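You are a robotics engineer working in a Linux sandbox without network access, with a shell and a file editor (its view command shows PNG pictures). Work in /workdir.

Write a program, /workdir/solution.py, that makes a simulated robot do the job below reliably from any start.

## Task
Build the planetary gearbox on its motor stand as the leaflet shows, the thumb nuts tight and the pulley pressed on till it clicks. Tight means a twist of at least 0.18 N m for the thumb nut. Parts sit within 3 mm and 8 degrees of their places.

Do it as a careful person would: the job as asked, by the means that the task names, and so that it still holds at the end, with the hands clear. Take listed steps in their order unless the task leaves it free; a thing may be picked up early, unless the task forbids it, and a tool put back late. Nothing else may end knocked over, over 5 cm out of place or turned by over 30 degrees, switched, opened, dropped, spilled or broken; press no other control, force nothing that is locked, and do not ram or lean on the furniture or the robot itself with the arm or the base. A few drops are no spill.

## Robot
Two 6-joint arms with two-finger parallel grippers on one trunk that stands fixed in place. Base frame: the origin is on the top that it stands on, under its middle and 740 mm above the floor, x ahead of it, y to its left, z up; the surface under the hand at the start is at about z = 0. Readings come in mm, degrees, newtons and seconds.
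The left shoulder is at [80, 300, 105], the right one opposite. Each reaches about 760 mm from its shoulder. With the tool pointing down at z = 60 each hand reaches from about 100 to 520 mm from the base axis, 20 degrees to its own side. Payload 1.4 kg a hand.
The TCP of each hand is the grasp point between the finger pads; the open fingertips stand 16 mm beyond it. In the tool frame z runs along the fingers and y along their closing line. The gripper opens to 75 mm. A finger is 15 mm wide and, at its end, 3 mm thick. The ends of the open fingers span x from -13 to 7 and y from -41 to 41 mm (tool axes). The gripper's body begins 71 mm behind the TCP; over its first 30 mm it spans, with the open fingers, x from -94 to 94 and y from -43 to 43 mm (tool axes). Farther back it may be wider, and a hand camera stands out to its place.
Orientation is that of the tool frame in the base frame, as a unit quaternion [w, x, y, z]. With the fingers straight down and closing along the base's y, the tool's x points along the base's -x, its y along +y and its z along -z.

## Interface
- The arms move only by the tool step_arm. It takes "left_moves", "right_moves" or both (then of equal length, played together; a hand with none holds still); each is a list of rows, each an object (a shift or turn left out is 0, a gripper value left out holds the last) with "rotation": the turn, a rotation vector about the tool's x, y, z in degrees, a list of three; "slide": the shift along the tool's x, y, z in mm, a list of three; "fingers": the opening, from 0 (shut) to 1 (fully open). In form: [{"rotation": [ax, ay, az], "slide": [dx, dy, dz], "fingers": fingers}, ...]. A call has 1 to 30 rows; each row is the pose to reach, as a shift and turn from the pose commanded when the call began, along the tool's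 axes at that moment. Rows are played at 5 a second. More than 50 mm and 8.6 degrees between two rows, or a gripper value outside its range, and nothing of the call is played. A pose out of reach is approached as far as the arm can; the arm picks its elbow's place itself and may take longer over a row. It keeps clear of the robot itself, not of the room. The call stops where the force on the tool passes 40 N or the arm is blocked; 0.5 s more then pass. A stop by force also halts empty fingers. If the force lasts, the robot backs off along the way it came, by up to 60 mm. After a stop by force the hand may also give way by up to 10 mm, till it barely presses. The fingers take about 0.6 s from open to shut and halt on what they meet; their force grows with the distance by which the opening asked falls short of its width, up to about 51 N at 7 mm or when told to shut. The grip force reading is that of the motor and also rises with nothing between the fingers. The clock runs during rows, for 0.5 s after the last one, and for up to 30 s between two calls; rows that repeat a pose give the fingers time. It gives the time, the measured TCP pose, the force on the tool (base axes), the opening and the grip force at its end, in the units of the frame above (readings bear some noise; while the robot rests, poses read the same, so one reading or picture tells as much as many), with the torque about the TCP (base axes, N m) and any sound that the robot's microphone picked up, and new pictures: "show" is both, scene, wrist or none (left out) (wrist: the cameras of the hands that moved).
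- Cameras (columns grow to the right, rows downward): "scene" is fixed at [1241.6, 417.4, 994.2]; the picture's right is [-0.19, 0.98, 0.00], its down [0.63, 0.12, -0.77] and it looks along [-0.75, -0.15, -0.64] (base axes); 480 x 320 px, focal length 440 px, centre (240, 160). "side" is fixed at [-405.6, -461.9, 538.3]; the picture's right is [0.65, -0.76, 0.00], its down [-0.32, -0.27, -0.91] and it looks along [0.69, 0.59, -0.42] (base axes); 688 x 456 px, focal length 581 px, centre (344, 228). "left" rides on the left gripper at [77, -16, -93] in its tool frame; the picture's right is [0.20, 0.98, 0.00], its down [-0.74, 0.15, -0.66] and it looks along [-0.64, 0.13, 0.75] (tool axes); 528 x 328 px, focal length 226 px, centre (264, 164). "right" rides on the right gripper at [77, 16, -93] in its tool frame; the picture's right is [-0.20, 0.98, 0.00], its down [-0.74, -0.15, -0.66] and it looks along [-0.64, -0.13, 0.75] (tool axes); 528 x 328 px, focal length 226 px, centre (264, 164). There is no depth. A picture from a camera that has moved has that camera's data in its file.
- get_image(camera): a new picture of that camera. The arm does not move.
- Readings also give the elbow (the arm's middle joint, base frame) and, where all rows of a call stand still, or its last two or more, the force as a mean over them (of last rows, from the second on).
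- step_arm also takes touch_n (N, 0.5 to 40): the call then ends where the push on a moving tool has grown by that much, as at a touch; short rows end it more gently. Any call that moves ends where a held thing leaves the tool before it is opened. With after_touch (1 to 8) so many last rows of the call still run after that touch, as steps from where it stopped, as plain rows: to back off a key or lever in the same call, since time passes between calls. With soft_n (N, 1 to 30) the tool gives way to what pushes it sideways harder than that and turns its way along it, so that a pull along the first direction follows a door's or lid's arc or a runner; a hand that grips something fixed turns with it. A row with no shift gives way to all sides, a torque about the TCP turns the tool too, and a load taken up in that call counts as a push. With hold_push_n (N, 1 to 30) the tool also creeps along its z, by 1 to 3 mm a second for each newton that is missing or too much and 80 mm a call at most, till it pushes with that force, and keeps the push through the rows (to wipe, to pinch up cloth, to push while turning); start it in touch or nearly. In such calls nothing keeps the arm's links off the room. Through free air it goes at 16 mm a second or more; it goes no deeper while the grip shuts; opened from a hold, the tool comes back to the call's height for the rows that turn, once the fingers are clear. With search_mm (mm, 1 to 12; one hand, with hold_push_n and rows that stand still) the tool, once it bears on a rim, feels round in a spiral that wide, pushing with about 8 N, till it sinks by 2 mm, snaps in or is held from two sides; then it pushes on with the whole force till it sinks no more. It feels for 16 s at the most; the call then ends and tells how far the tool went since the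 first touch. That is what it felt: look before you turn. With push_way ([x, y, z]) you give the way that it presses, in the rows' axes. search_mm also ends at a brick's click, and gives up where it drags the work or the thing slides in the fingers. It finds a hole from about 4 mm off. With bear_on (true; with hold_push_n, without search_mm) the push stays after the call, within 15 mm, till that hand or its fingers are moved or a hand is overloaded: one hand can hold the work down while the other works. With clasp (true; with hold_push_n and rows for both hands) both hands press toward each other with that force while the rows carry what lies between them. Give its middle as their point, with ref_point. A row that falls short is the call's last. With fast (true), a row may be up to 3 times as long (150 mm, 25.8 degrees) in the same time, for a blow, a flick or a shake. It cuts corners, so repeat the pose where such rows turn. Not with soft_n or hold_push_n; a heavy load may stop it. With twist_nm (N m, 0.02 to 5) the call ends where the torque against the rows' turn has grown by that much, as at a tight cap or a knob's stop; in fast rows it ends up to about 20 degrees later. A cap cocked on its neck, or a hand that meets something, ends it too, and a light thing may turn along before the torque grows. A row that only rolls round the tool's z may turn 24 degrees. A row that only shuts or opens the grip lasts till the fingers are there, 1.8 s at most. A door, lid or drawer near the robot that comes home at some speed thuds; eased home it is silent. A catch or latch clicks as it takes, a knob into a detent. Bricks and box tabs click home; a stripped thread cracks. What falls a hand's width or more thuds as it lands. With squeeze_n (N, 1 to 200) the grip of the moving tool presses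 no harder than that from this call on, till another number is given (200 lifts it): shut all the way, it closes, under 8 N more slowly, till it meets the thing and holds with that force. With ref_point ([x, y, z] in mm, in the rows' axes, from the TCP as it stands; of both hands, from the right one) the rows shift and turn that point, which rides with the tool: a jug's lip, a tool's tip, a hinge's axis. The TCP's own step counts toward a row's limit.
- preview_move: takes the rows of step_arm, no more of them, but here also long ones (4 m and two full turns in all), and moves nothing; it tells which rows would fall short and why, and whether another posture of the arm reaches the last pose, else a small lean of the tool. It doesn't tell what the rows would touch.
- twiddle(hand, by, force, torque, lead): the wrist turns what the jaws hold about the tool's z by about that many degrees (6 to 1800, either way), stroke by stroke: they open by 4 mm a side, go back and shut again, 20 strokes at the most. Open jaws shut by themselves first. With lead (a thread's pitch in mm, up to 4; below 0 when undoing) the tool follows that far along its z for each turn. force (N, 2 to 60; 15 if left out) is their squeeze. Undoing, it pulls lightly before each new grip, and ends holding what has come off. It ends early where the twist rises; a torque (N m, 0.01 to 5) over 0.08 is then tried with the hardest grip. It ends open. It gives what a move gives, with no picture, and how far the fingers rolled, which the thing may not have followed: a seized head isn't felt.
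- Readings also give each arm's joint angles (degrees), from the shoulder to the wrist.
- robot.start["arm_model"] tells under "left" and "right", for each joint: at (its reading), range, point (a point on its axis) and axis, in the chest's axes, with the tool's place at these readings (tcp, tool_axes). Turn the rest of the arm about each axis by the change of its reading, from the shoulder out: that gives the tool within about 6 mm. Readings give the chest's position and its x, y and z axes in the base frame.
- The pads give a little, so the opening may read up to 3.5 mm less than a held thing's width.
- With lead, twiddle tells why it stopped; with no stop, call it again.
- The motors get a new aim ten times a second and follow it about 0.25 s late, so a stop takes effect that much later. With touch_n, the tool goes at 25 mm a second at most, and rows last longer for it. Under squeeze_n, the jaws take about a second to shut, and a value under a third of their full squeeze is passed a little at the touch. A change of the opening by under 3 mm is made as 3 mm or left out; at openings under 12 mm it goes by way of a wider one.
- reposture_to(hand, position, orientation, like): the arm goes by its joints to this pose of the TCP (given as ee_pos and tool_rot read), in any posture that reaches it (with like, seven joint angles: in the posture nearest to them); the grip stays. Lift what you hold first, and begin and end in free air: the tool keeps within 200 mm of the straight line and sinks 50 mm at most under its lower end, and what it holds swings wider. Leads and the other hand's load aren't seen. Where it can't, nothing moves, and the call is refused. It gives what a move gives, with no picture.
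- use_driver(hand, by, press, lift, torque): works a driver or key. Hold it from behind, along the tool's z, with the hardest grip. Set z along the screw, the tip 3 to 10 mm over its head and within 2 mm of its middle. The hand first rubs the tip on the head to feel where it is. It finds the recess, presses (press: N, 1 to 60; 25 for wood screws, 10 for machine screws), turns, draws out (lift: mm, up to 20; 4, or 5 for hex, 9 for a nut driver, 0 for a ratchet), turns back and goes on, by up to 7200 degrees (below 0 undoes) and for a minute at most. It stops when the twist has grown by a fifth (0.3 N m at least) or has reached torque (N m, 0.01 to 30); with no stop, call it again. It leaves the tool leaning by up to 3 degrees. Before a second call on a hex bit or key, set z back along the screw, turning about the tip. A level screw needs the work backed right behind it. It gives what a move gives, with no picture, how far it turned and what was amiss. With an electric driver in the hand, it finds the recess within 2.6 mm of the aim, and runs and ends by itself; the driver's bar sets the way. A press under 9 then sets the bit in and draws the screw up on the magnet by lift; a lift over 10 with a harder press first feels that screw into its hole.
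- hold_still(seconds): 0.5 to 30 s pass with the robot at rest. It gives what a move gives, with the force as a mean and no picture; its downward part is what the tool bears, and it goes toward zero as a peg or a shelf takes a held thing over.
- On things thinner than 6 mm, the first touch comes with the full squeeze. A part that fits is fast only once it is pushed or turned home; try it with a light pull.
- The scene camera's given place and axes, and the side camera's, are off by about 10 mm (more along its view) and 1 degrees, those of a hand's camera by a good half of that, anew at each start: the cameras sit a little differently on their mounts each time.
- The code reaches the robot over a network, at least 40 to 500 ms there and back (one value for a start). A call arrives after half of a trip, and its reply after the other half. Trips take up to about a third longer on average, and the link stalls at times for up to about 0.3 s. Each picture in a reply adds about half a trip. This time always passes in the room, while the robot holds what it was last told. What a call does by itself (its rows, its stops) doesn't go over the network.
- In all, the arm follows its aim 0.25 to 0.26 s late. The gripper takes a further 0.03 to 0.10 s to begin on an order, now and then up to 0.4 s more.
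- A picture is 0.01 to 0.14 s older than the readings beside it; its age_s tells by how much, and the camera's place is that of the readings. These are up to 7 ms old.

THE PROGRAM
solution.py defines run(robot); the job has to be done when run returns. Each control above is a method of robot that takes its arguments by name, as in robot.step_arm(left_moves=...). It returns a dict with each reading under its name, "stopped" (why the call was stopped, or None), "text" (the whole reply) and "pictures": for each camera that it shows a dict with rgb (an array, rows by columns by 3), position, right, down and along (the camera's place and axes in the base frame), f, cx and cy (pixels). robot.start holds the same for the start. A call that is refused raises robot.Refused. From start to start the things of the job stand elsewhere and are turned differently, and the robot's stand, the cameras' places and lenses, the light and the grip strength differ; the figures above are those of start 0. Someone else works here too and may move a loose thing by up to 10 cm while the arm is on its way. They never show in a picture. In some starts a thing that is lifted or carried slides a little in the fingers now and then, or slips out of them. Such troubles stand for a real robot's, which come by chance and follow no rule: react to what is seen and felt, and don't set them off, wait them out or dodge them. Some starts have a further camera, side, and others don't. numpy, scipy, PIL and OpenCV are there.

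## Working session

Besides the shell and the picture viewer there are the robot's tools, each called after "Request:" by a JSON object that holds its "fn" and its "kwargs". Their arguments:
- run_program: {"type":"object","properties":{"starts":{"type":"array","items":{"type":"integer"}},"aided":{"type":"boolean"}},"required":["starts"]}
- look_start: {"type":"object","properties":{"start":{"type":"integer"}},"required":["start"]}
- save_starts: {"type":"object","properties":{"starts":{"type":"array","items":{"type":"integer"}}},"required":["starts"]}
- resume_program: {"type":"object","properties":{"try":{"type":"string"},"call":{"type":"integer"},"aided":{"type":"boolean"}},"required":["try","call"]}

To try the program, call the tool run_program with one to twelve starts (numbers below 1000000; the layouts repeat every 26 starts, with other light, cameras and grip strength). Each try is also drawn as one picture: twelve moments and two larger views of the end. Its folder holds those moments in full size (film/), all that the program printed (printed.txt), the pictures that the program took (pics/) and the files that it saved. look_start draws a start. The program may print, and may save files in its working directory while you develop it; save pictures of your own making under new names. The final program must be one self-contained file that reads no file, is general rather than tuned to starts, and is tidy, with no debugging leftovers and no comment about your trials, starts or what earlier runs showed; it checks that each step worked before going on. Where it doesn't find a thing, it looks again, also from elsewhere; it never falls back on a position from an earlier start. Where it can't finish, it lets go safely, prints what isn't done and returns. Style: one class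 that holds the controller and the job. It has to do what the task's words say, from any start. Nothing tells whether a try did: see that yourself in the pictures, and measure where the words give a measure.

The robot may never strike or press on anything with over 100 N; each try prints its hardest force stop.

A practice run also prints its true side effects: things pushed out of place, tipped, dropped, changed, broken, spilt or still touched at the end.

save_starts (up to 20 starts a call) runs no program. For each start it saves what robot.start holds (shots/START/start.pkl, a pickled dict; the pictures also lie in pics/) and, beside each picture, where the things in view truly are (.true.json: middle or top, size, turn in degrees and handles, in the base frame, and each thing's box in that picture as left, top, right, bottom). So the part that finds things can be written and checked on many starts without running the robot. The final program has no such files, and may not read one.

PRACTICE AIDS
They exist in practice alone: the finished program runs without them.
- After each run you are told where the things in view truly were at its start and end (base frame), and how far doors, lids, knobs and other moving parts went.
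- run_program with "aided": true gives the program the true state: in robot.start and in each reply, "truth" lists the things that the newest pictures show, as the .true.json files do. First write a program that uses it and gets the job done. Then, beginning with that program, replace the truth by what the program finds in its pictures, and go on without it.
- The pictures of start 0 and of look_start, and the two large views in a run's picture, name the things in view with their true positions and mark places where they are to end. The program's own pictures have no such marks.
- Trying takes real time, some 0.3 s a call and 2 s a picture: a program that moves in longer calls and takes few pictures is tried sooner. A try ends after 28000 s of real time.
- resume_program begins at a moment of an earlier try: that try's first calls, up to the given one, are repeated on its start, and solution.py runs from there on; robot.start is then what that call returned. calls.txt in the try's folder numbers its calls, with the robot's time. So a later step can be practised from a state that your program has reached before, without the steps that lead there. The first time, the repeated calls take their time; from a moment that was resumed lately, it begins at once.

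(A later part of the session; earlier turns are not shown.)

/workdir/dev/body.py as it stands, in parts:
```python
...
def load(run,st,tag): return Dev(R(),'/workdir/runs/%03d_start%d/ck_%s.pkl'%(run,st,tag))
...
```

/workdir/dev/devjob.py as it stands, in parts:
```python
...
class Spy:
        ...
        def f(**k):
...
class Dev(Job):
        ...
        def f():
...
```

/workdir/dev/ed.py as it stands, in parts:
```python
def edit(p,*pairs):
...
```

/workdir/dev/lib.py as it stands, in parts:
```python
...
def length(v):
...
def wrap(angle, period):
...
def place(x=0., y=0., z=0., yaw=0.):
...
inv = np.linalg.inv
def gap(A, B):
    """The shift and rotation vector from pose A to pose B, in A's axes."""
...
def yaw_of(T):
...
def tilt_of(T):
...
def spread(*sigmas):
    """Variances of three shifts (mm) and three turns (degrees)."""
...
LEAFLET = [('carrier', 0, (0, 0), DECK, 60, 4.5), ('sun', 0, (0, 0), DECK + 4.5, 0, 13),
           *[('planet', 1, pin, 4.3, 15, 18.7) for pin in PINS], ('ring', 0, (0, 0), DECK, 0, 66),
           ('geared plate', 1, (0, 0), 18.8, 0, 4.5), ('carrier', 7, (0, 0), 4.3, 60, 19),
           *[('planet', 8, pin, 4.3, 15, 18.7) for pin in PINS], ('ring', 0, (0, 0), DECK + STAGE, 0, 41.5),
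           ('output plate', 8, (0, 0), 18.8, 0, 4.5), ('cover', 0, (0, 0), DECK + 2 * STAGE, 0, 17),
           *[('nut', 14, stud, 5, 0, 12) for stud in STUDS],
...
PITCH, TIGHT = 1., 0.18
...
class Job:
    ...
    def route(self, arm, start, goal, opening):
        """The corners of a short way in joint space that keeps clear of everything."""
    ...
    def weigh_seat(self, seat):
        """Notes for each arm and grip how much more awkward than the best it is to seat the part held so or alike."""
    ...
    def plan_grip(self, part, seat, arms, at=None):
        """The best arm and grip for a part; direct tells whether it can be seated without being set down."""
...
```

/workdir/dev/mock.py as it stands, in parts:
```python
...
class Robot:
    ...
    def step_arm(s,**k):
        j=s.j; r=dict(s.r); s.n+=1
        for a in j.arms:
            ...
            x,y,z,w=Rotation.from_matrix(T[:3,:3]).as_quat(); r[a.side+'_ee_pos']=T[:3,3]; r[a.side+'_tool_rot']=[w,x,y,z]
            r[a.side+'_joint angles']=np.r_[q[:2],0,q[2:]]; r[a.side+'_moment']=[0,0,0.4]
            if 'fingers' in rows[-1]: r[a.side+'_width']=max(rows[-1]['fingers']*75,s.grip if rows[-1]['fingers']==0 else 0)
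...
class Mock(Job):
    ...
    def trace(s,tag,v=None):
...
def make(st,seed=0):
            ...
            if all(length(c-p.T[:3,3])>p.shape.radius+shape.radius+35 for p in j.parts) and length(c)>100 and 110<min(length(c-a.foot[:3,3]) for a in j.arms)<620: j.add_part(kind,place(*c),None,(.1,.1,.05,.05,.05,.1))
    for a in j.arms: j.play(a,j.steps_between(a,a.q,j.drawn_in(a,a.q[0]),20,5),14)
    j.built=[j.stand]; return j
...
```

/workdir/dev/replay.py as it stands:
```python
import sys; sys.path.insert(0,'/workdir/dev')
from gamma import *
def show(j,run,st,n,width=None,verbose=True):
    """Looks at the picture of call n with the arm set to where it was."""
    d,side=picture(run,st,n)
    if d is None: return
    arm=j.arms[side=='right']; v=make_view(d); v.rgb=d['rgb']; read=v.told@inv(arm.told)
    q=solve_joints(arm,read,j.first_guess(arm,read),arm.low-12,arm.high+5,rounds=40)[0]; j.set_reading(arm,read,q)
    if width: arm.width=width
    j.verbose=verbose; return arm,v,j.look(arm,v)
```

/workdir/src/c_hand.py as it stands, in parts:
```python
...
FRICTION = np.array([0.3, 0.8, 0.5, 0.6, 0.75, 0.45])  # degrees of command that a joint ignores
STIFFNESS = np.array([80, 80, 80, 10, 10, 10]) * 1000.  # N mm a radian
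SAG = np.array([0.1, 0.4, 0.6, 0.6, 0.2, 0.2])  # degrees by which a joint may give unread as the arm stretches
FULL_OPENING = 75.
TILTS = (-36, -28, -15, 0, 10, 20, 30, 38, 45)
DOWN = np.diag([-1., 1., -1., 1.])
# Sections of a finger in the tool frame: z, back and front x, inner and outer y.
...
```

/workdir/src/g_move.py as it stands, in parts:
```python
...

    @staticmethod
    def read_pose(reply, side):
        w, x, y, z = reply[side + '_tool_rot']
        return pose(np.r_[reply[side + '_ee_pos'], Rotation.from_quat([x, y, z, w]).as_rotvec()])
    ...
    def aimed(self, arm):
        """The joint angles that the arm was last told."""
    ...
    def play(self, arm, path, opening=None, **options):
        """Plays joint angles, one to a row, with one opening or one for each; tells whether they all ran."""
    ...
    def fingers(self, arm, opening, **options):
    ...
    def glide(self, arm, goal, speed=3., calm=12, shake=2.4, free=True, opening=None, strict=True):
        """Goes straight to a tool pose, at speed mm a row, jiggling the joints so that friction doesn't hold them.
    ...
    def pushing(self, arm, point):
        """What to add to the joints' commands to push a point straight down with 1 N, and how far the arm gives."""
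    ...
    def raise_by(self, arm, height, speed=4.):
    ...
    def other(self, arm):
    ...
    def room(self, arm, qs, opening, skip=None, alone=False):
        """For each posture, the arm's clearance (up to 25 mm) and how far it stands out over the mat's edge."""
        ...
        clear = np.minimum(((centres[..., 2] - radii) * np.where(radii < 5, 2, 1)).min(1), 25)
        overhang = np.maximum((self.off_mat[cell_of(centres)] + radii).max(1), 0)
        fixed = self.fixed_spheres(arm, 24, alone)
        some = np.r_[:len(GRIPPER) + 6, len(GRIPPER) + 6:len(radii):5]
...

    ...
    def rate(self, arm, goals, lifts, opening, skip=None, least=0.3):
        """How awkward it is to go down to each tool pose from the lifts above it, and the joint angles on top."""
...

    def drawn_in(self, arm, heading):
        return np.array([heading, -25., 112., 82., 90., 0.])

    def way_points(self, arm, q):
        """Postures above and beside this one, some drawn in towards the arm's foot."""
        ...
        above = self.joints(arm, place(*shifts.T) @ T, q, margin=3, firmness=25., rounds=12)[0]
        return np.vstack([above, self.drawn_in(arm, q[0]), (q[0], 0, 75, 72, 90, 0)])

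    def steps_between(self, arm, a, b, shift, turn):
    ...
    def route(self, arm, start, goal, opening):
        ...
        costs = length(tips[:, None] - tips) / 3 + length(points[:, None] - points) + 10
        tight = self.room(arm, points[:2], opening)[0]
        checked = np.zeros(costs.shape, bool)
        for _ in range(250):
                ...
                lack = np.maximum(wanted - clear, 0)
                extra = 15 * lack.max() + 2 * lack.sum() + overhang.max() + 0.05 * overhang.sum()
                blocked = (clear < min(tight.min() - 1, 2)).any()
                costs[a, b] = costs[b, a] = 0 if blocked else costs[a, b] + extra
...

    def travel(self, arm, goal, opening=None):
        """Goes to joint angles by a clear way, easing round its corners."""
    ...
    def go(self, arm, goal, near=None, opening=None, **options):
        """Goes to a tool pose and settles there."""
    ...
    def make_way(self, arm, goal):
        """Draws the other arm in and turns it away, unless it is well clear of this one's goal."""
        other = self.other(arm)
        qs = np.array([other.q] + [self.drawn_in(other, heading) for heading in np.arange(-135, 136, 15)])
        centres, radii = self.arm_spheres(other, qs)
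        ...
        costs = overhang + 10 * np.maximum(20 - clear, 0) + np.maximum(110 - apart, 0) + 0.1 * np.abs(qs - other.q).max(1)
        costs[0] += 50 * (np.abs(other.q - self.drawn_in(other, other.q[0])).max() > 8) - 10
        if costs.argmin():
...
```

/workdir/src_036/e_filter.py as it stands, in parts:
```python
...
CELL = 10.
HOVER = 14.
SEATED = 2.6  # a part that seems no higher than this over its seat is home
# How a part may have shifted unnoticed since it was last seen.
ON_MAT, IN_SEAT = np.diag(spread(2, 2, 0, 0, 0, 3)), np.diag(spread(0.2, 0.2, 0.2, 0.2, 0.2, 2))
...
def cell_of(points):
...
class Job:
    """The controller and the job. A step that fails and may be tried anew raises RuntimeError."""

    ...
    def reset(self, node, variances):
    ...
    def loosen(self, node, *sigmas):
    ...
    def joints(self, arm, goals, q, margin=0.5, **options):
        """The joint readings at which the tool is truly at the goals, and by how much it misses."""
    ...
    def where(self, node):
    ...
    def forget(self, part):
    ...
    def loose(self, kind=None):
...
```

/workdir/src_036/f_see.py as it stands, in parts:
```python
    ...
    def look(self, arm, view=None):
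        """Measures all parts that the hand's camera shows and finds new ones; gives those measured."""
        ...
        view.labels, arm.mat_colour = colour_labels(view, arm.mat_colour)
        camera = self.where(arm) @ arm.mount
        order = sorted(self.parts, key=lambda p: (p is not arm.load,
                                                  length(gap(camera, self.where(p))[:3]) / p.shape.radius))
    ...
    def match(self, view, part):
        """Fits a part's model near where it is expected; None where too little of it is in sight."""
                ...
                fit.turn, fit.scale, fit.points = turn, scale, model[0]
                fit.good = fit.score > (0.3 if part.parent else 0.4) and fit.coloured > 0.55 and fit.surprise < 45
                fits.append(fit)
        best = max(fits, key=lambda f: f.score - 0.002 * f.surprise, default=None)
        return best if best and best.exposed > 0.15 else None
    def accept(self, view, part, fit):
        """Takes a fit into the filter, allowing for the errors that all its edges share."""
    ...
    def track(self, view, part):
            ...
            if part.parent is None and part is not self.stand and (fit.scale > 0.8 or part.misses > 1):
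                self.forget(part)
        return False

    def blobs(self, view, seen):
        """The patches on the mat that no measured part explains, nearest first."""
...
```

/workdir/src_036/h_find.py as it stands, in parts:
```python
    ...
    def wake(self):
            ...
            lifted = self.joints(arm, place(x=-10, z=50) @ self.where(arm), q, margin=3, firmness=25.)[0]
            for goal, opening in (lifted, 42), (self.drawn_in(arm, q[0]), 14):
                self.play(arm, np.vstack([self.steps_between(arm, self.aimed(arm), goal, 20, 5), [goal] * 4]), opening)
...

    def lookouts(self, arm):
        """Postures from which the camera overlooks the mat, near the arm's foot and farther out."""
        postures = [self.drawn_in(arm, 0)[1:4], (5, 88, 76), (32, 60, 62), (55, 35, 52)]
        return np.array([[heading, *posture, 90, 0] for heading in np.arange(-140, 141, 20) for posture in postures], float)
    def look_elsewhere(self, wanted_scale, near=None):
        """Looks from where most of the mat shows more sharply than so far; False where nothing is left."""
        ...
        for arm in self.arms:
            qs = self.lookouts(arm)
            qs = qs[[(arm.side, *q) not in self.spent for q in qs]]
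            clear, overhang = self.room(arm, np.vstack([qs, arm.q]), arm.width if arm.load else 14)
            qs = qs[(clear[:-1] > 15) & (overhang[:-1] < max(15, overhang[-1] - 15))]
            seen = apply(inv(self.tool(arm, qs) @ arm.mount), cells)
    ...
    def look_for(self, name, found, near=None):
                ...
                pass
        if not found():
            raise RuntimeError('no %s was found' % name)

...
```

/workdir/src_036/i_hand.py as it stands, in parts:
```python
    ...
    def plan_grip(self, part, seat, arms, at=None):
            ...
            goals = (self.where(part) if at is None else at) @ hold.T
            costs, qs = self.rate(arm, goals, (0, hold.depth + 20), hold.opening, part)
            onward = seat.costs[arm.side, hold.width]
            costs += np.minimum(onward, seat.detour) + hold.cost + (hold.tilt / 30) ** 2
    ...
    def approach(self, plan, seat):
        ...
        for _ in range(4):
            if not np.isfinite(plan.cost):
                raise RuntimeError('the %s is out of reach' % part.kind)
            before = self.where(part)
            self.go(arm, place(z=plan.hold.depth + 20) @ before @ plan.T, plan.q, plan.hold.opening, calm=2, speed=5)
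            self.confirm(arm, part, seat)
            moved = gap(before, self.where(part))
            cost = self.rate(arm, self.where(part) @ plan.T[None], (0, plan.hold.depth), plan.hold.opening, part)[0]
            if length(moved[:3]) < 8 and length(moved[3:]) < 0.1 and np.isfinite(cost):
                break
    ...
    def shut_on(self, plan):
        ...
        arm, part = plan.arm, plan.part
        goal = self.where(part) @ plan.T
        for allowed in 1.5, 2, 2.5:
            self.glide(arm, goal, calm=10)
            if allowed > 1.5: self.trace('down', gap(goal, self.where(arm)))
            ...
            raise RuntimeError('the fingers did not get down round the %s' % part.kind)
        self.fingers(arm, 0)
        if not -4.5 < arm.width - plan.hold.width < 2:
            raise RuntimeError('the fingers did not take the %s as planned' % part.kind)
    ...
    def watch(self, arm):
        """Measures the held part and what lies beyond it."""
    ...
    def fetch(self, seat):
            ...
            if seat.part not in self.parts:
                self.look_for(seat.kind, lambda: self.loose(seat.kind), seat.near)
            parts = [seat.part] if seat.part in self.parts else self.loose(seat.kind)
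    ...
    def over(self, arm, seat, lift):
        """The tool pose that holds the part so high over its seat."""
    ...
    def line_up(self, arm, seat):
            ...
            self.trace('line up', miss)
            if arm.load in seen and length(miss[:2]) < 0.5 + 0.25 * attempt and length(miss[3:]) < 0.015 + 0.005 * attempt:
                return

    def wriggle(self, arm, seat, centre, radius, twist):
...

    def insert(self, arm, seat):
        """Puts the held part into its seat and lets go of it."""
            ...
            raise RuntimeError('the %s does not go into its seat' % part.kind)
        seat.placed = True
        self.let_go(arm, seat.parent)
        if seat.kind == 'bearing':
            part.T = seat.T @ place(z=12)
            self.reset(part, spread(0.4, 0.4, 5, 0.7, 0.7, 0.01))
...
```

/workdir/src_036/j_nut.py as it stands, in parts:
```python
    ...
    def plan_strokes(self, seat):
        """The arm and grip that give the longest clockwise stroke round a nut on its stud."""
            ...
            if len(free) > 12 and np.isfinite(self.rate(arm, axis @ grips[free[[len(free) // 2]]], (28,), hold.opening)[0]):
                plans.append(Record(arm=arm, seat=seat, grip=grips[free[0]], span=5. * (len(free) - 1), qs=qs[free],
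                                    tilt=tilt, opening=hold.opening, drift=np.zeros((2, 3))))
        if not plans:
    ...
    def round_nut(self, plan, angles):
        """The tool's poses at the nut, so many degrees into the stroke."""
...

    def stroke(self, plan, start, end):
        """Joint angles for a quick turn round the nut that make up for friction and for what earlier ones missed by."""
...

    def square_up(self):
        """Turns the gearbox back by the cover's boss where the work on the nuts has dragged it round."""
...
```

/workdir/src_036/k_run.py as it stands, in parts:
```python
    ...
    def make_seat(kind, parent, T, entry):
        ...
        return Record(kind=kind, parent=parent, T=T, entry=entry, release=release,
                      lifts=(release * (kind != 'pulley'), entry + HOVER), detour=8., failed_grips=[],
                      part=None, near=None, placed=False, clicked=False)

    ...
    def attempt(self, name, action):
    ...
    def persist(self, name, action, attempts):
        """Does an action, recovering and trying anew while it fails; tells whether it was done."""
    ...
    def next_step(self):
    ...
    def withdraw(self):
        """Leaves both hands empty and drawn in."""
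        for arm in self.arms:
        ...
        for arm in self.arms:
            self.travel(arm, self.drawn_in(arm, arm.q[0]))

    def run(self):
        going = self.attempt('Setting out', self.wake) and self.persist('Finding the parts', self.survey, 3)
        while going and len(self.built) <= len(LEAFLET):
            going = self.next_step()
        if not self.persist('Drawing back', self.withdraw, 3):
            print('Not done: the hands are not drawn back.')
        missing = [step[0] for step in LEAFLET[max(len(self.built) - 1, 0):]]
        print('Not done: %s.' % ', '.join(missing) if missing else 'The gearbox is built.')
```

```bash
cd /workdir && python3 - <<'E'
import sys; sys.path.insert(0,'dev')
from ed import edit
edit('e_filter.py',('''HOVER = 14.
''','''HOVER = 14.
BRIM, OVERHEAD = 20., 290.  # how far things beside the mat may jut over its edge, and how high they mostly are
'''))
edit('g_move.py',('''        overhang = np.maximum((self.off_mat[cell_of(centres)] + radii).max(1), 0)
''','''        above = np.clip(centres[..., 2] - radii - OVERHEAD, 0, 60)
        overhang = np.maximum((self.off_mat[cell_of(centres)] + radii + BRIM - above).max(1), 0)
'''),('''    def drawn_in(self, arm, heading):
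        return np.array([heading, -25., 112., 82., 90., 0.])

''',''),('''        return np.vstack([above, self.drawn_in(arm, q[0]), (q[0], 0, 75, 72, 90, 0)])
''','''        swung = [(q[0] + turn, *rest) for turn in (-22, 22) for rest in (above[1, 1:], DRAWN_IN)]
        points = np.vstack([above, swung, *[(q[0], *rest) for rest in (DRAWN_IN, REARED, (0, 75, 72, 90, 0))]])
        return np.clip(points, arm.low + 3, arm.high - 3)
'''),('''        tight = self.room(arm, points[:2], opening)[0]
''','''        tight, jutting = self.room(arm, points[:2], opening)
'''),('''                extra = 15 * lack.max() + 2 * lack.sum() + overhang.max() + 0.05 * overhang.sum()
''','''                beyond = np.maximum(overhang - np.maximum(jutting - 0.15 * from_ends, 0).max(1), 0)
                extra = 15 * lack.max() + 2 * lack.sum() + 8 * beyond.max() + 0.4 * beyond.sum()
'''),('''        """Draws the other arm in and turns it away, unless it is well clear of this one's goal."""
''','''        """Rears the other arm up and turns it away, unless it is well clear of this one's goal."""
'''),('''[self.drawn_in(other, heading) for heading in np.arange(-135, 136, 15)])''','''[(heading, *REARED) for heading in np.arange(-135, 136, 15)])'''),
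('''(np.abs(other.q - self.drawn_in(other, other.q[0])).max() > 8) - 10''','''(np.abs(other.q[1:] - REARED).max() > 8) - 10'''))
edit('c_hand.py',('''DOWN = np.diag(''','''DRAWN_IN, REARED = (-25., 112., 82., 90., 0.), (-25., 72., 84., 90., 0.)  # postures of all joints but the first
DOWN = np.diag('''))
edit('h_find.py',('''(self.drawn_in(arm, q[0]), 14)''','''(np.r_[q[0], DRAWN_IN], 14)'''),('''    def lookouts(self, arm):
''','''    @staticmethod
    def lookouts():
'''),('''[self.drawn_in(arm, 0)[1:4], (5''','''[DRAWN_IN[:3], (5'''),('self.lookouts(arm)','self.lookouts()'),('max(15, overhang[-1] - 15)','max(12, overhang[-1] - 15)'),
('''        if not found():
            raise RuntimeError('no %s was found' % name)''','''        if not found():
            raise LookupError('no %s was found' % name)'''))
edit('f_see.py',('''        camera = self.where(arm) @ arm.mount
        order = sorted(''','''        if self.built:
            self.follow_gearbox(view)
        camera = self.where(arm) @ arm.mount
        order = sorted('''),('''                fit.good = fit.score > (0.3 if part.parent else 0.4) and fit.coloured > 0.55 and fit.surprise < 45
''','''                fit.merit = fit.score - 0.002 * fit.surprise
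                fit.good = (fit.score > (0.3 if part.parent else 0.4) and fit.coloured > 0.55
                            and (fit.surprise < 45 or fit.merit > 0.5))
'''),('''key=lambda f: f.score - 0.002 * f.surprise, default''','''key=lambda f: f.merit, default'''),
('''    def blobs(self''','''    def follow_gearbox(self, view):
        """Where the gearbox's top fits badly, tries whether the stand has been dragged, and goes with the best fit."""
        top = [part for part in self.built if part.shape.radius > 50][-1]
        first = self.match(view, top)
        if not first or first.scale < 0.6 or first.exposed < 0.3 or first.merit > 0.5:
            return
        before, covariance, trials = self.stand.T, self.covariance.copy(), []
        self.loosen(self.stand, 10, 10, 0, 0, 0, 4)
        for turn in range(-48, 49, 8):
            self.stand.T = before @ place(yaw=turn)
            fit = self.match(view, top)
            if fit and fit.good and fit.merit > max(first.merit + 0.12, 0.42):
                trials.append((fit, self.stand.T))
        if trials:
            fit, self.stand.T = max(trials, key=lambda trial: trial[0].merit)
            self.trace('DRAGGED %.2f %.2f' % (first.merit, fit.merit), gap(before, self.stand.T))
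            self.accept(view, top, fit)
        else:
            self.stand.T, self.covariance = before, covariance

    def blobs(self'''))
edit('i_hand.py',('''(0, hold.depth + 20), hold.opening, part)
            onward''','''(0, hold.depth + 20), hold.opening, part, seat.least)
            onward'''),('''            if not np.isfinite(plan.cost):
                raise RuntimeError('the %s is out of reach' % part.kind)
''','''            if not np.isfinite(plan.cost):
                seat.least = max(seat.least - 1.5, -4)
                self.look_elsewhere(1., self.where(part)[:3, 3])
                raise RuntimeError('the %s is out of reach' % part.kind)
'''),('''            cost = self.rate(arm, self.where(part) @ plan.T[None], (0, plan.hold.depth), plan.hold.opening, part)[0]
''','''            goal = self.where(part) @ plan.T
            cost = self.rate(arm, goal[None], (0, plan.hold.depth), plan.hold.opening, part, seat.least)[0]
'''),('''        self.fingers(arm, 0)
        if not -4.5''','''        self.fingers(arm, 0, squeeze_n=FULL_SQUEEZE)
        if not -4.5'''),('''lambda: self.loose(seat.kind), seat.near)''','''lambda: len(self.loose(seat.kind)) > seat.spares, seat.near)'''),
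('''            if arm.load in seen and length(miss[:2]) < 0.5 + 0.25 * attempt and length(miss[3:]) < 0.015 + 0.005 * attempt:
                return
''','''            if miss[2] > seat.entry + 13:
                raise RuntimeError('something is in the way of the %s' % seat.kind)
            if arm.load in seen and length(miss[:2]) < 0.5 + 0.25 * attempt and length(miss[3:]) < 0.015 + 0.005 * attempt:
                return
        if length(miss[:2]) > 3.5:
            raise RuntimeError('the %s cannot be lined up' % seat.kind)
'''),('''        seat.placed = True
        self.let_go''','''        seat.placed = True
        if seat.kind == 'geared plate':
            self.set_gears(arm, seat)
        self.let_go'''),('''    def insert(self''','''    def set_gears(self, arm, seat):
        """Turns the first stage back, by the plate that caps it, where meshing the ring has turned it."""
        carrier = seat.parent
        turned = wrap(yaw_of(carrier.T) - LEAFLET[0][4], carrier.shape.period)
        if abs(turned) > 4:
            carrier.T = carrier.T @ place(yaw=-turned)
            self.glide(arm, self.over(arm, seat, 0), speed=1.5, calm=8, free=False)
            self.loosen(carrier, 0, 0, 0, 0, 0, 3)
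            self.watch(arm)

    def insert(self'''))
edit('c_hand.py',('''FULL_OPENING = 75.
''','''FULL_OPENING, FULL_SQUEEZE = 75., 200
'''))
edit('k_run.py',('''detour=8., failed_grips=[],
                      part=None,''','''detour=8., least=0.3,
                      failed_grips=[], spares=0, part=None,'''),('''                return
        self.forget(part)
''','''                return
        self.forget(part)
        seat.spares = len(self.loose(part.kind))
'''),('''            self.travel(arm, self.drawn_in(arm, arm.q[0]))
''','''            self.travel(arm, np.r_[arm.q[0], REARED])
'''),('''empty and drawn in''','''empty and reared up'''),
('''        going = self.attempt('Setting out', self.wake) and self.persist('Finding the parts', self.survey, 3)
        while going and len(self.built) <= len(LEAFLET):
            going = self.next_step()
''','''        try:
            going = self.attempt('Setting out', self.wake) and self.persist('Finding the parts', self.survey, 3)
            while going and len(self.built) <= len(LEAFLET):
                going = self.next_step()
        except LookupError as loss:
            print('Giving up: %s.' % loss)
'''))
edit('e_filter.py',('''A step that fails and may be tried anew raises RuntimeError."""''','''A step that may be tried anew raises RuntimeError, a vain search LookupError."""'''))
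s=open('src/j_nut.py').read()
a=s.index('    def stroke(self'); b=s.index('    def square_up')
s=s[:a]+'''    def stroke(self, plan, end):
        """Joint angles for a quick turn round the nut that make up for friction and for what earlier ones missed by."""
        start, plan.angle = plan.angle, end
        count = int(abs(end - start) / 24) + 2
        angles = start + (end - start) * np.clip((np.arange(1, count + 1) - 0.5) / (count - 1), 0, 1)
        drift = np.c_[1 - angles / plan.span, angles / plan.span] @ plan.drift
        path = self.joints(plan.arm, place(*-drift.T) @ self.round_nut(plan, angles),
                           plan.qs[np.round(angles / 5).astype(int)])[0]
        return path + FRICTION * np.tanh(np.gradient(path, axis=0) / 0.15)

    def check_stroke(self, plan):
        """Looks at the nut from between the open fingers and notes how far the hand has drifted off it."""
        arm, nut, share = plan.arm, plan.seat.part, plan.angle / plan.span
        self.look(arm)
        miss = ((self.where(arm) - self.round_nut(plan, plan.angle)) @ inv(plan.grip)[:, 3])[:3]
        self.trace('stroke %d %s' % (plan.angle, miss.round(1)))
        if nut.misses > 3 or length(miss[:2]) > 6:
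            raise RuntimeError('the nut is not seen between the fingers')
        plan.drift += np.outer((1 - share, share), np.clip(0.6 * miss, -3, 3))

    def spin(self, plan, degrees, squeeze):
        """Turns the open hand back, then the nut on by one quick stroke with a light grip."""
        arm, seat = plan.arm, plan.seat
        self.play(arm, self.stroke(plan, 0), plan.opening, fast=True)
        self.check_stroke(plan)
        path = self.stroke(plan, min(degrees, plan.span))
        path = np.vstack([self.aimed(arm), path, path[-1], path[-1]])
        openings = [self.holds['nut'][0].width - 2.5] * (len(path) - 1) + [plan.opening]
        ran = self.play(arm, path, openings, fast=True, squeeze_n=squeeze)
        seat.release = max(seat.release - PITCH * (plan.angle - 5) / 360, 0)
        seat.part.T = seat.T @ place(z=seat.release)
        self.reset(seat.part, spread(0.3, 0.3, 0.7, 0.3, 0.3, 0.01))
        self.loosen(self.stand, 0.7, 0.7, 0, 0, 0, 0.7)
        if not ran:
            raise RuntimeError('the stroke round the nut was stopped: %s' % self.reply['stopped'])
        self.check_stroke(plan)

    def run_down(self, plan):
        """Spins the nut down; the last strokes grip so gently that they slip rather than drag the stand round."""
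        while plan.seat.release > 0.2:
            self.spin(plan, 360 * (plan.seat.release - 0.1) / PITCH, FULL_SQUEEZE)
        for _ in range(1 + (plan.span < 150)):
            self.spin(plan, 150, 9)

    def tighten(self, plan):
        """Grips hard, leans on the nut so that the stand stays put, and turns it in steps; gives the twist felt."""
        arm = plan.arm
        self.play(arm, self.stroke(plan, plan.span / 2 - 27), plan.opening, fast=True)
        self.glide(arm, self.round_nut(plan, plan.angle), speed=12, calm=8)
        self.fingers(arm, 0, squeeze_n=FULL_SQUEEZE)
        axis, start = self.where(plan.seat.parent) @ plan.seat.T, self.where(arm)
        push = 16 * self.pushing(arm, axis[:3, 3])[0]
        path = self.joints(arm, axis @ place(yaw=-6. * np.arange(10)) @ inv(axis) @ start, arm.q)[0] + push
        frictions = np.abs(np.diff(path, axis=0)) / 6 @ (np.radians(FRICTION) * STIFFNESS / 1000)
        self.play(arm, np.array([arm.q + push / 2, path[0]]))
        twists = [0.]
        for q, friction in zip(path[1:], frictions):
            ran = self.play(arm, q[None])
            twists.append(self.reply[arm.side + '_moment'][2] - friction)
            if not ran or np.mean(twists[-2:]) > 1.35 * TIGHT or (len(twists) > 5 and max(twists) < TIGHT / 3):
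                break
        self.trace('twists %s friction %s' % (np.round(twists, 2).tolist(), frictions.round(2)))
        self.play(arm, np.array([(self.aimed(arm) + arm.q) / 2, arm.q, arm.q]), [0, 0, plan.opening])
        plan.angle -= yaw_of(self.where(arm) @ inv(start))
        self.loosen(self.stand, 1, 1, 0, 0, 0, 3)
        self.look(arm)
        return np.convolve(twists, (0.5, 0.5)).max()

    def screw(self, seat):
        """Runs the nut down its stud and tightens it."""
        plan = self.plan_strokes(seat)
        arm = plan.arm
        self.trace('strokes %s tilt %d span %d' % (arm.side, plan.tilt, plan.span))
        goal = self.round_nut(plan, plan.angle)
        self.go(arm, place(z=28 - seat.release) @ goal, plan.qs[len(plan.qs) // 2], plan.opening)
        self.look(arm)
        self.glide(arm, self.round_nut(plan, plan.angle))
        for _ in range(4):
            self.run_down(plan)
            if self.tighten(plan) > 1.1 * TIGHT:
                return self.raise_by(arm, 28)
        raise RuntimeError('the nut does not get tight')

'''+s[b:]
s=s.replace('''                plans.append(Record(arm=arm, seat=seat, grip=grips[free[0]], span=5. * (len(free) - 1), qs=qs[free],
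                                    tilt=tilt,''','''                span = 5. * (len(free) - 1)
                plans.append(Record(arm=arm, seat=seat, grip=grips[free[0]], span=span, angle=span / 2, qs=qs[free],
                                    tilt=tilt,''')
open('src/j_nut.py','w').write(s)
E
sh dev/make.sh; sed -i 's/j.drawn_in(a,a.q\[0\])/np.r_[a.q[0],DRAWN_IN]/; s/\[0,0,0.4\]/[0,0,0.6]/' dev/mock.py; grep -n drawn_in src/*.py
cat > /tmp/a.py <<'E'
import sys; sys.path.insert(0,'/workdir/dev')
from replay import *
os.chdir('/tmp')
for run,st,tag,calls in (36,30,'14',list(range(549,566))),(36,30,'15',list(range(631,656))),(36,29,'fail4',range(562,590)):
    j=load(run,st,tag); j.part_now=None; j.seat_now=None
    for n in calls:
        t0=time.time(); r=show(j,run,st,n,39.5)
        if r: print(n,j.stand.T[:2,3],yaw_of(j.stand.T).round(1),'%.1f s'%(time.time()-t0))
E
python3 /tmp/a.py
```

```text
 look 155 l [ 13.  -3. 106.  77.  88. 110.] co74 ou60 pl42  
549 [257.99 220.44] 98.9 0.5 s
 look 156 l [  29.   -3.  106.   76.   88. -108.] co67 ou49 be93 BAD ['planet 0.17 c1.00 s0 e0.2 x1.4', 'cover 0.27 c0.83 s1 e1.0 x0.3', 'nut 0.07 c0.00 s0 e1.0 x0.6']
551 [258.25 220.3 ] 98.9 0.5 s
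 look 157 l [ 13.  -3. 106.  77.  88. 111.] co74 ou61 pl41  
553 [258.12 220.06] 98.9 0.5 s
    #487 DRAGGED 0.31 0.67 [ 0.  0.  0. -0.  0. -8.] 
 look 158 l [  29.   -3.  106.   76.   88. -108.] co68 ou51 be92 BAD ['planet 0.08 c1.00 s0 e0.2 x1.4', 'nut 0.06 c0.00 s0 e0.8 x0.6']
555 [257.76 215.17] 91.4 1.0 s
 look 159 l [20. 10. 93. 77. 86. 11.] co71 ou67 pl40 be94 pu70  
564 [258.02 216.49] 91.5 0.5 s
 look 185 l [  4. -16. 116.  84.  97. 112.] co72 ou63 pl39  
631 [257.14 217.24] 93.7 0.8 s
 look 186 l [  12.  -16.  116.   83.   79. -101.] co67 nu77 be60 pu63 BAD ['nut 0.05 c0.00 s0 e1.0 x0.4']
633 [257.13 217.48] 93.7 0.6 s
 look 187 l [  5. -16. 116.  84.  97. 112.] co73 ou63 pl35  
635 [256.89 217.28] 93.9 0.9 s
    #565 DRAGGED 0.17 0.63 [  0.   0.  -0.  -0.   0. -16.] 
 look 188 l [  11.  -16.  116.   82.   80. -102.] co64 ou57 be68 pu66 BAD ['nut 0.07 c0.00 s0 e1.0 x0.4']
637 [251.61 211.93] 77.0 1.0 s
 look 189 l [  8. -17. 117.  72.  83. -18.] nu59 BAD ['cover 0.12 c0.72 s3 e0.7 x1.3', 'output plate 0.12 c0.90 s7 e0.2 x1.3']
652 [251.61 211.94] 77.0 1.0 s
    #561 DRAGGED 0.33 0.63 [ 0.  0.  0. -0. -0. -8.] 
 look 194 r [ 41. -17. 114.  84.  86.  80.] co66 ou54 nu72  
564 [ 216.51 -180.53] 11.3 1.0 s
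 look 195 r [ 54.  -8. 105.  85.  91.   0.] co70 ou55 pl30 nu71 nu74 pu91  
567 [ 216.28 -181.  ] 11.4 0.6 s
 look 196 r [  65.  -22.  121.   82.   90. -107.] co71 ou72 pl30 nu69 pu86  
570 [ 216.58 -181.33] 11.5 0.4 s
 look 197 r [ 42. -20. 116.  82.  87. 107.] co67 ou62 nu71  
574 [ 216.97 -181.14] 11.6 0.6 s
 look 198 r [ 53.  -7. 103.  85.  90.  -0.] co72 ou56 nu70 nu75 pu91 BAD ['planet 0.23 c1.00 s1 e0.3 x1.2']
577 [ 217.26 -181.33] 11.6 0.6 s
 look 199 r [  63.  -18.  118.   81.   90. -104.] co70 ou68 pl31 nu68 pu87 BAD ['planet 0.11 c1.00 s1 e0.2 x1.4']
580 [ 217.76 -181.57] 11.5 0.5 s
 look 200 r [ 41. -19. 119.  81.  90. 114.] co70 ou60 nu71 nu76  
582 [ 217.83 -181.51] 11.5 0.6 s
```

```bash
cd /workdir && python3 - <<'E'
import json,glob
for st in range(26):
    L=[t for f in glob.glob('/workdir/shots/%d/pics/*.true.json'%st) for t in json.load(open(f))['things'] if t['name']=='leaflet']
    print(st,{k:v for k,v in L[0].items() if k not in('name','box')} if L else None)
E
cat > /tmp/a.py <<'E'
import sys; sys.path.insert(0,'/workdir/dev')
from body import *
for st,tag in (34,'fail2'),(29,'fail2'),(29,'fail3'),(34,'fail3'):
    j=load(36,st,tag); seat=j.seat; seat.least=0.3; j.weigh_seat(seat)
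    G=seat.failed_grips.pop()
    plan=min((j.plan_grip(p,seat,j.arms) for p in j.loose(seat.kind)),key=lambda p:p.cost); a=plan.arm
    print(a.side,plan.cost,plan.q.round(),plan.part.T[:2,3],tilt_of(plan.T@DOWN)); t0=time.time()
    try: print(j.route(a,a.q,plan.q,plan.hold.opening).round(),time.time()-t0)
    except RuntimeError as e: print(e,time.time()-t0)
E
python3 /tmp/a.py
```

```text
0 None
1 None
2 None
3 None
4 None
5 None
6 None
7 None
8 None
9 None
10 None
11 None
12 None
13 None
14 None
15 None
16 None
17 None
18 None
19 None
20 None
21 None
22 None
23 None
24 None
25 None
left 5.113048354934511 [ 129.   15.  106.   49.  104. -110.] [-102.77  -42.62] 15.000000000000018
[[  -0.  -25.  112.   82.   90.   -0.]
 [ 151.  -25.  112.   82.   90.    0.]
 [ 151.   13.   99.   59.  104. -110.]
 [ 129.   15.  106.   49.  104. -110.]] 3.5362324714660645
right 0.7843325960507014 [93. 32. 79. 69. 89. 97.] [ -7.95 114.79] 0.0
[[93. 33. 79. 69. 89. 99.]
 [93. 32. 79. 69. 89. 97.]] 0.014011144638061523
right 5.974445157165132 [ 96.  32.  78.  68.  70. -79.] [ -8.28 115.05] 20.00000000000001
[[ 93.  33.  79.  69.  90.  99.]
 [ 83.  31.  79.  71.  90.  89.]
 [ 71.  32.  70.  79.  90.  99.]
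 [ 96.  27.  59.  85.  70. -77.]
 [ 96.  32.  78.  68.  70. -79.]] 5.46667218208313
left inf [93. 73. 21. 80. 71. 30.] [ -38.25 -299.4 ] 36.00000000000001
[[60. 18. 83. 77. 89. 99.]
 [93. 73. 21. 80. 71. 30.]] 0.04056382179260254
```

```bash
cd /workdir; wc -l src/*.py; ls dev; cat dev/make.sh; cat dev/pack.py; cat dev/tail_full.py
```

```text
    94 src/a_head.py
   215 src/b_shapes.py
   144 src/c_hand.py
   170 src/d_vision.py
   150 src/e_filter.py
   279 src/f_see.py
   269 src/g_move.py
    69 src/h_find.py
   332 src/i_hand.py
   128 src/j_nut.py
   112 src/k_run.py
     3 src/z_tail.py
  1965 total
__pycache__
base.py
body.py
bodyfit.py
devjob.py
dims.json
draw.pkl
ed.py
errfit.py
errs.py
finger.npy
fitdims.py
fitfinger.py
gamma.py
gamma2.py
geo.pkl
geo2.pkl
geo3.pkl
hand.py
initgeo.py
kin.pkl
lib.py
make.sh
mock.py
models.py
nuts.py
pack.py
replay.py
sheet.py
showfit.py
stiff.py
sweeps.py
tail_full.py
tail_probe.py
tail_seek.py
tail_sq.py
vis.py
cd /workdir/src; cat [a-z]_*.py > /workdir/dev/lib.py
"""pack.py TAILFILE: solution.py = sources + dev layer + tail"""
import sys,glob,re
src=''.join(open(f).read() for f in sorted(glob.glob('/workdir/src/[a-y]_*.py')))
dev=open('/workdir/dev/devjob.py').read().replace('import lib, ','import sys, ').replace('from lib import *\n','')
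open('/workdir/solution.py','w').write(src+'\n'+dev+'\n'+open(sys.argv[1]).read())
class Dropper(Dev):
    done=set()
    def drop(s,arm,when):
        k=len(s.built)
        if (k+s.phase)%3==when and k not in s.done:
            s.done.add(k); print('  DROP',arm.load.kind,when,s.where(arm.load)[:3,3]); s.fingers(arm,min(arm.width+10,75)); s.play(arm,s.aimed(arm)[None].repeat(3,0)); s.fingers(arm,0)
            print('  landed',[(t['name'],t['centre'],t['tilt']) for t in s.robot.get_image(camera=arm.side)['truth'] if length(np.array(t['centre'][:2])-s.where(arm.load)[:2,3])<70])
            if s.slipped(arm): raise RuntimeError('test drop')
    def grasp(s,plan):
        Dev.grasp(s,plan)
        if (len(s.built)+s.phase)%3==0 and len(s.built) not in s.done: s.raise_by(plan.arm,45)
        s.drop(plan.arm,0)
    def bring(s,arm,seat): Dev.bring(s,arm,seat); s.drop(arm,1)
    def line_up(s,arm,seat): Dev.line_up(s,arm,seat); s.drop(arm,2)
class Skew(Dev):
    def square_up(s):
        if not hasattr(s,'skewed'): s.skewed=1; s.heading=yaw_of(s.stand.T)+17
        s.true_stack(); Dev.square_up(s); s.true_stack()
def run(robot):
    global LIMIT
    st=int(os.getcwd().split('start')[-1]); j=(Dropper if st>=2600 else Skew if st%2 else Dev)(robot); j.t0=time.time(); j.phase=st%3
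    if st>=2600: LIMIT=4500
    try: j.run()
    except Exception: traceback.print_exc(file=sys.stdout,limit=-3); j.checkpoint('end')
    j.true_stack(); print('END built',len(j.built)-1,'real %.0f'%(time.time()-j.t0))
```

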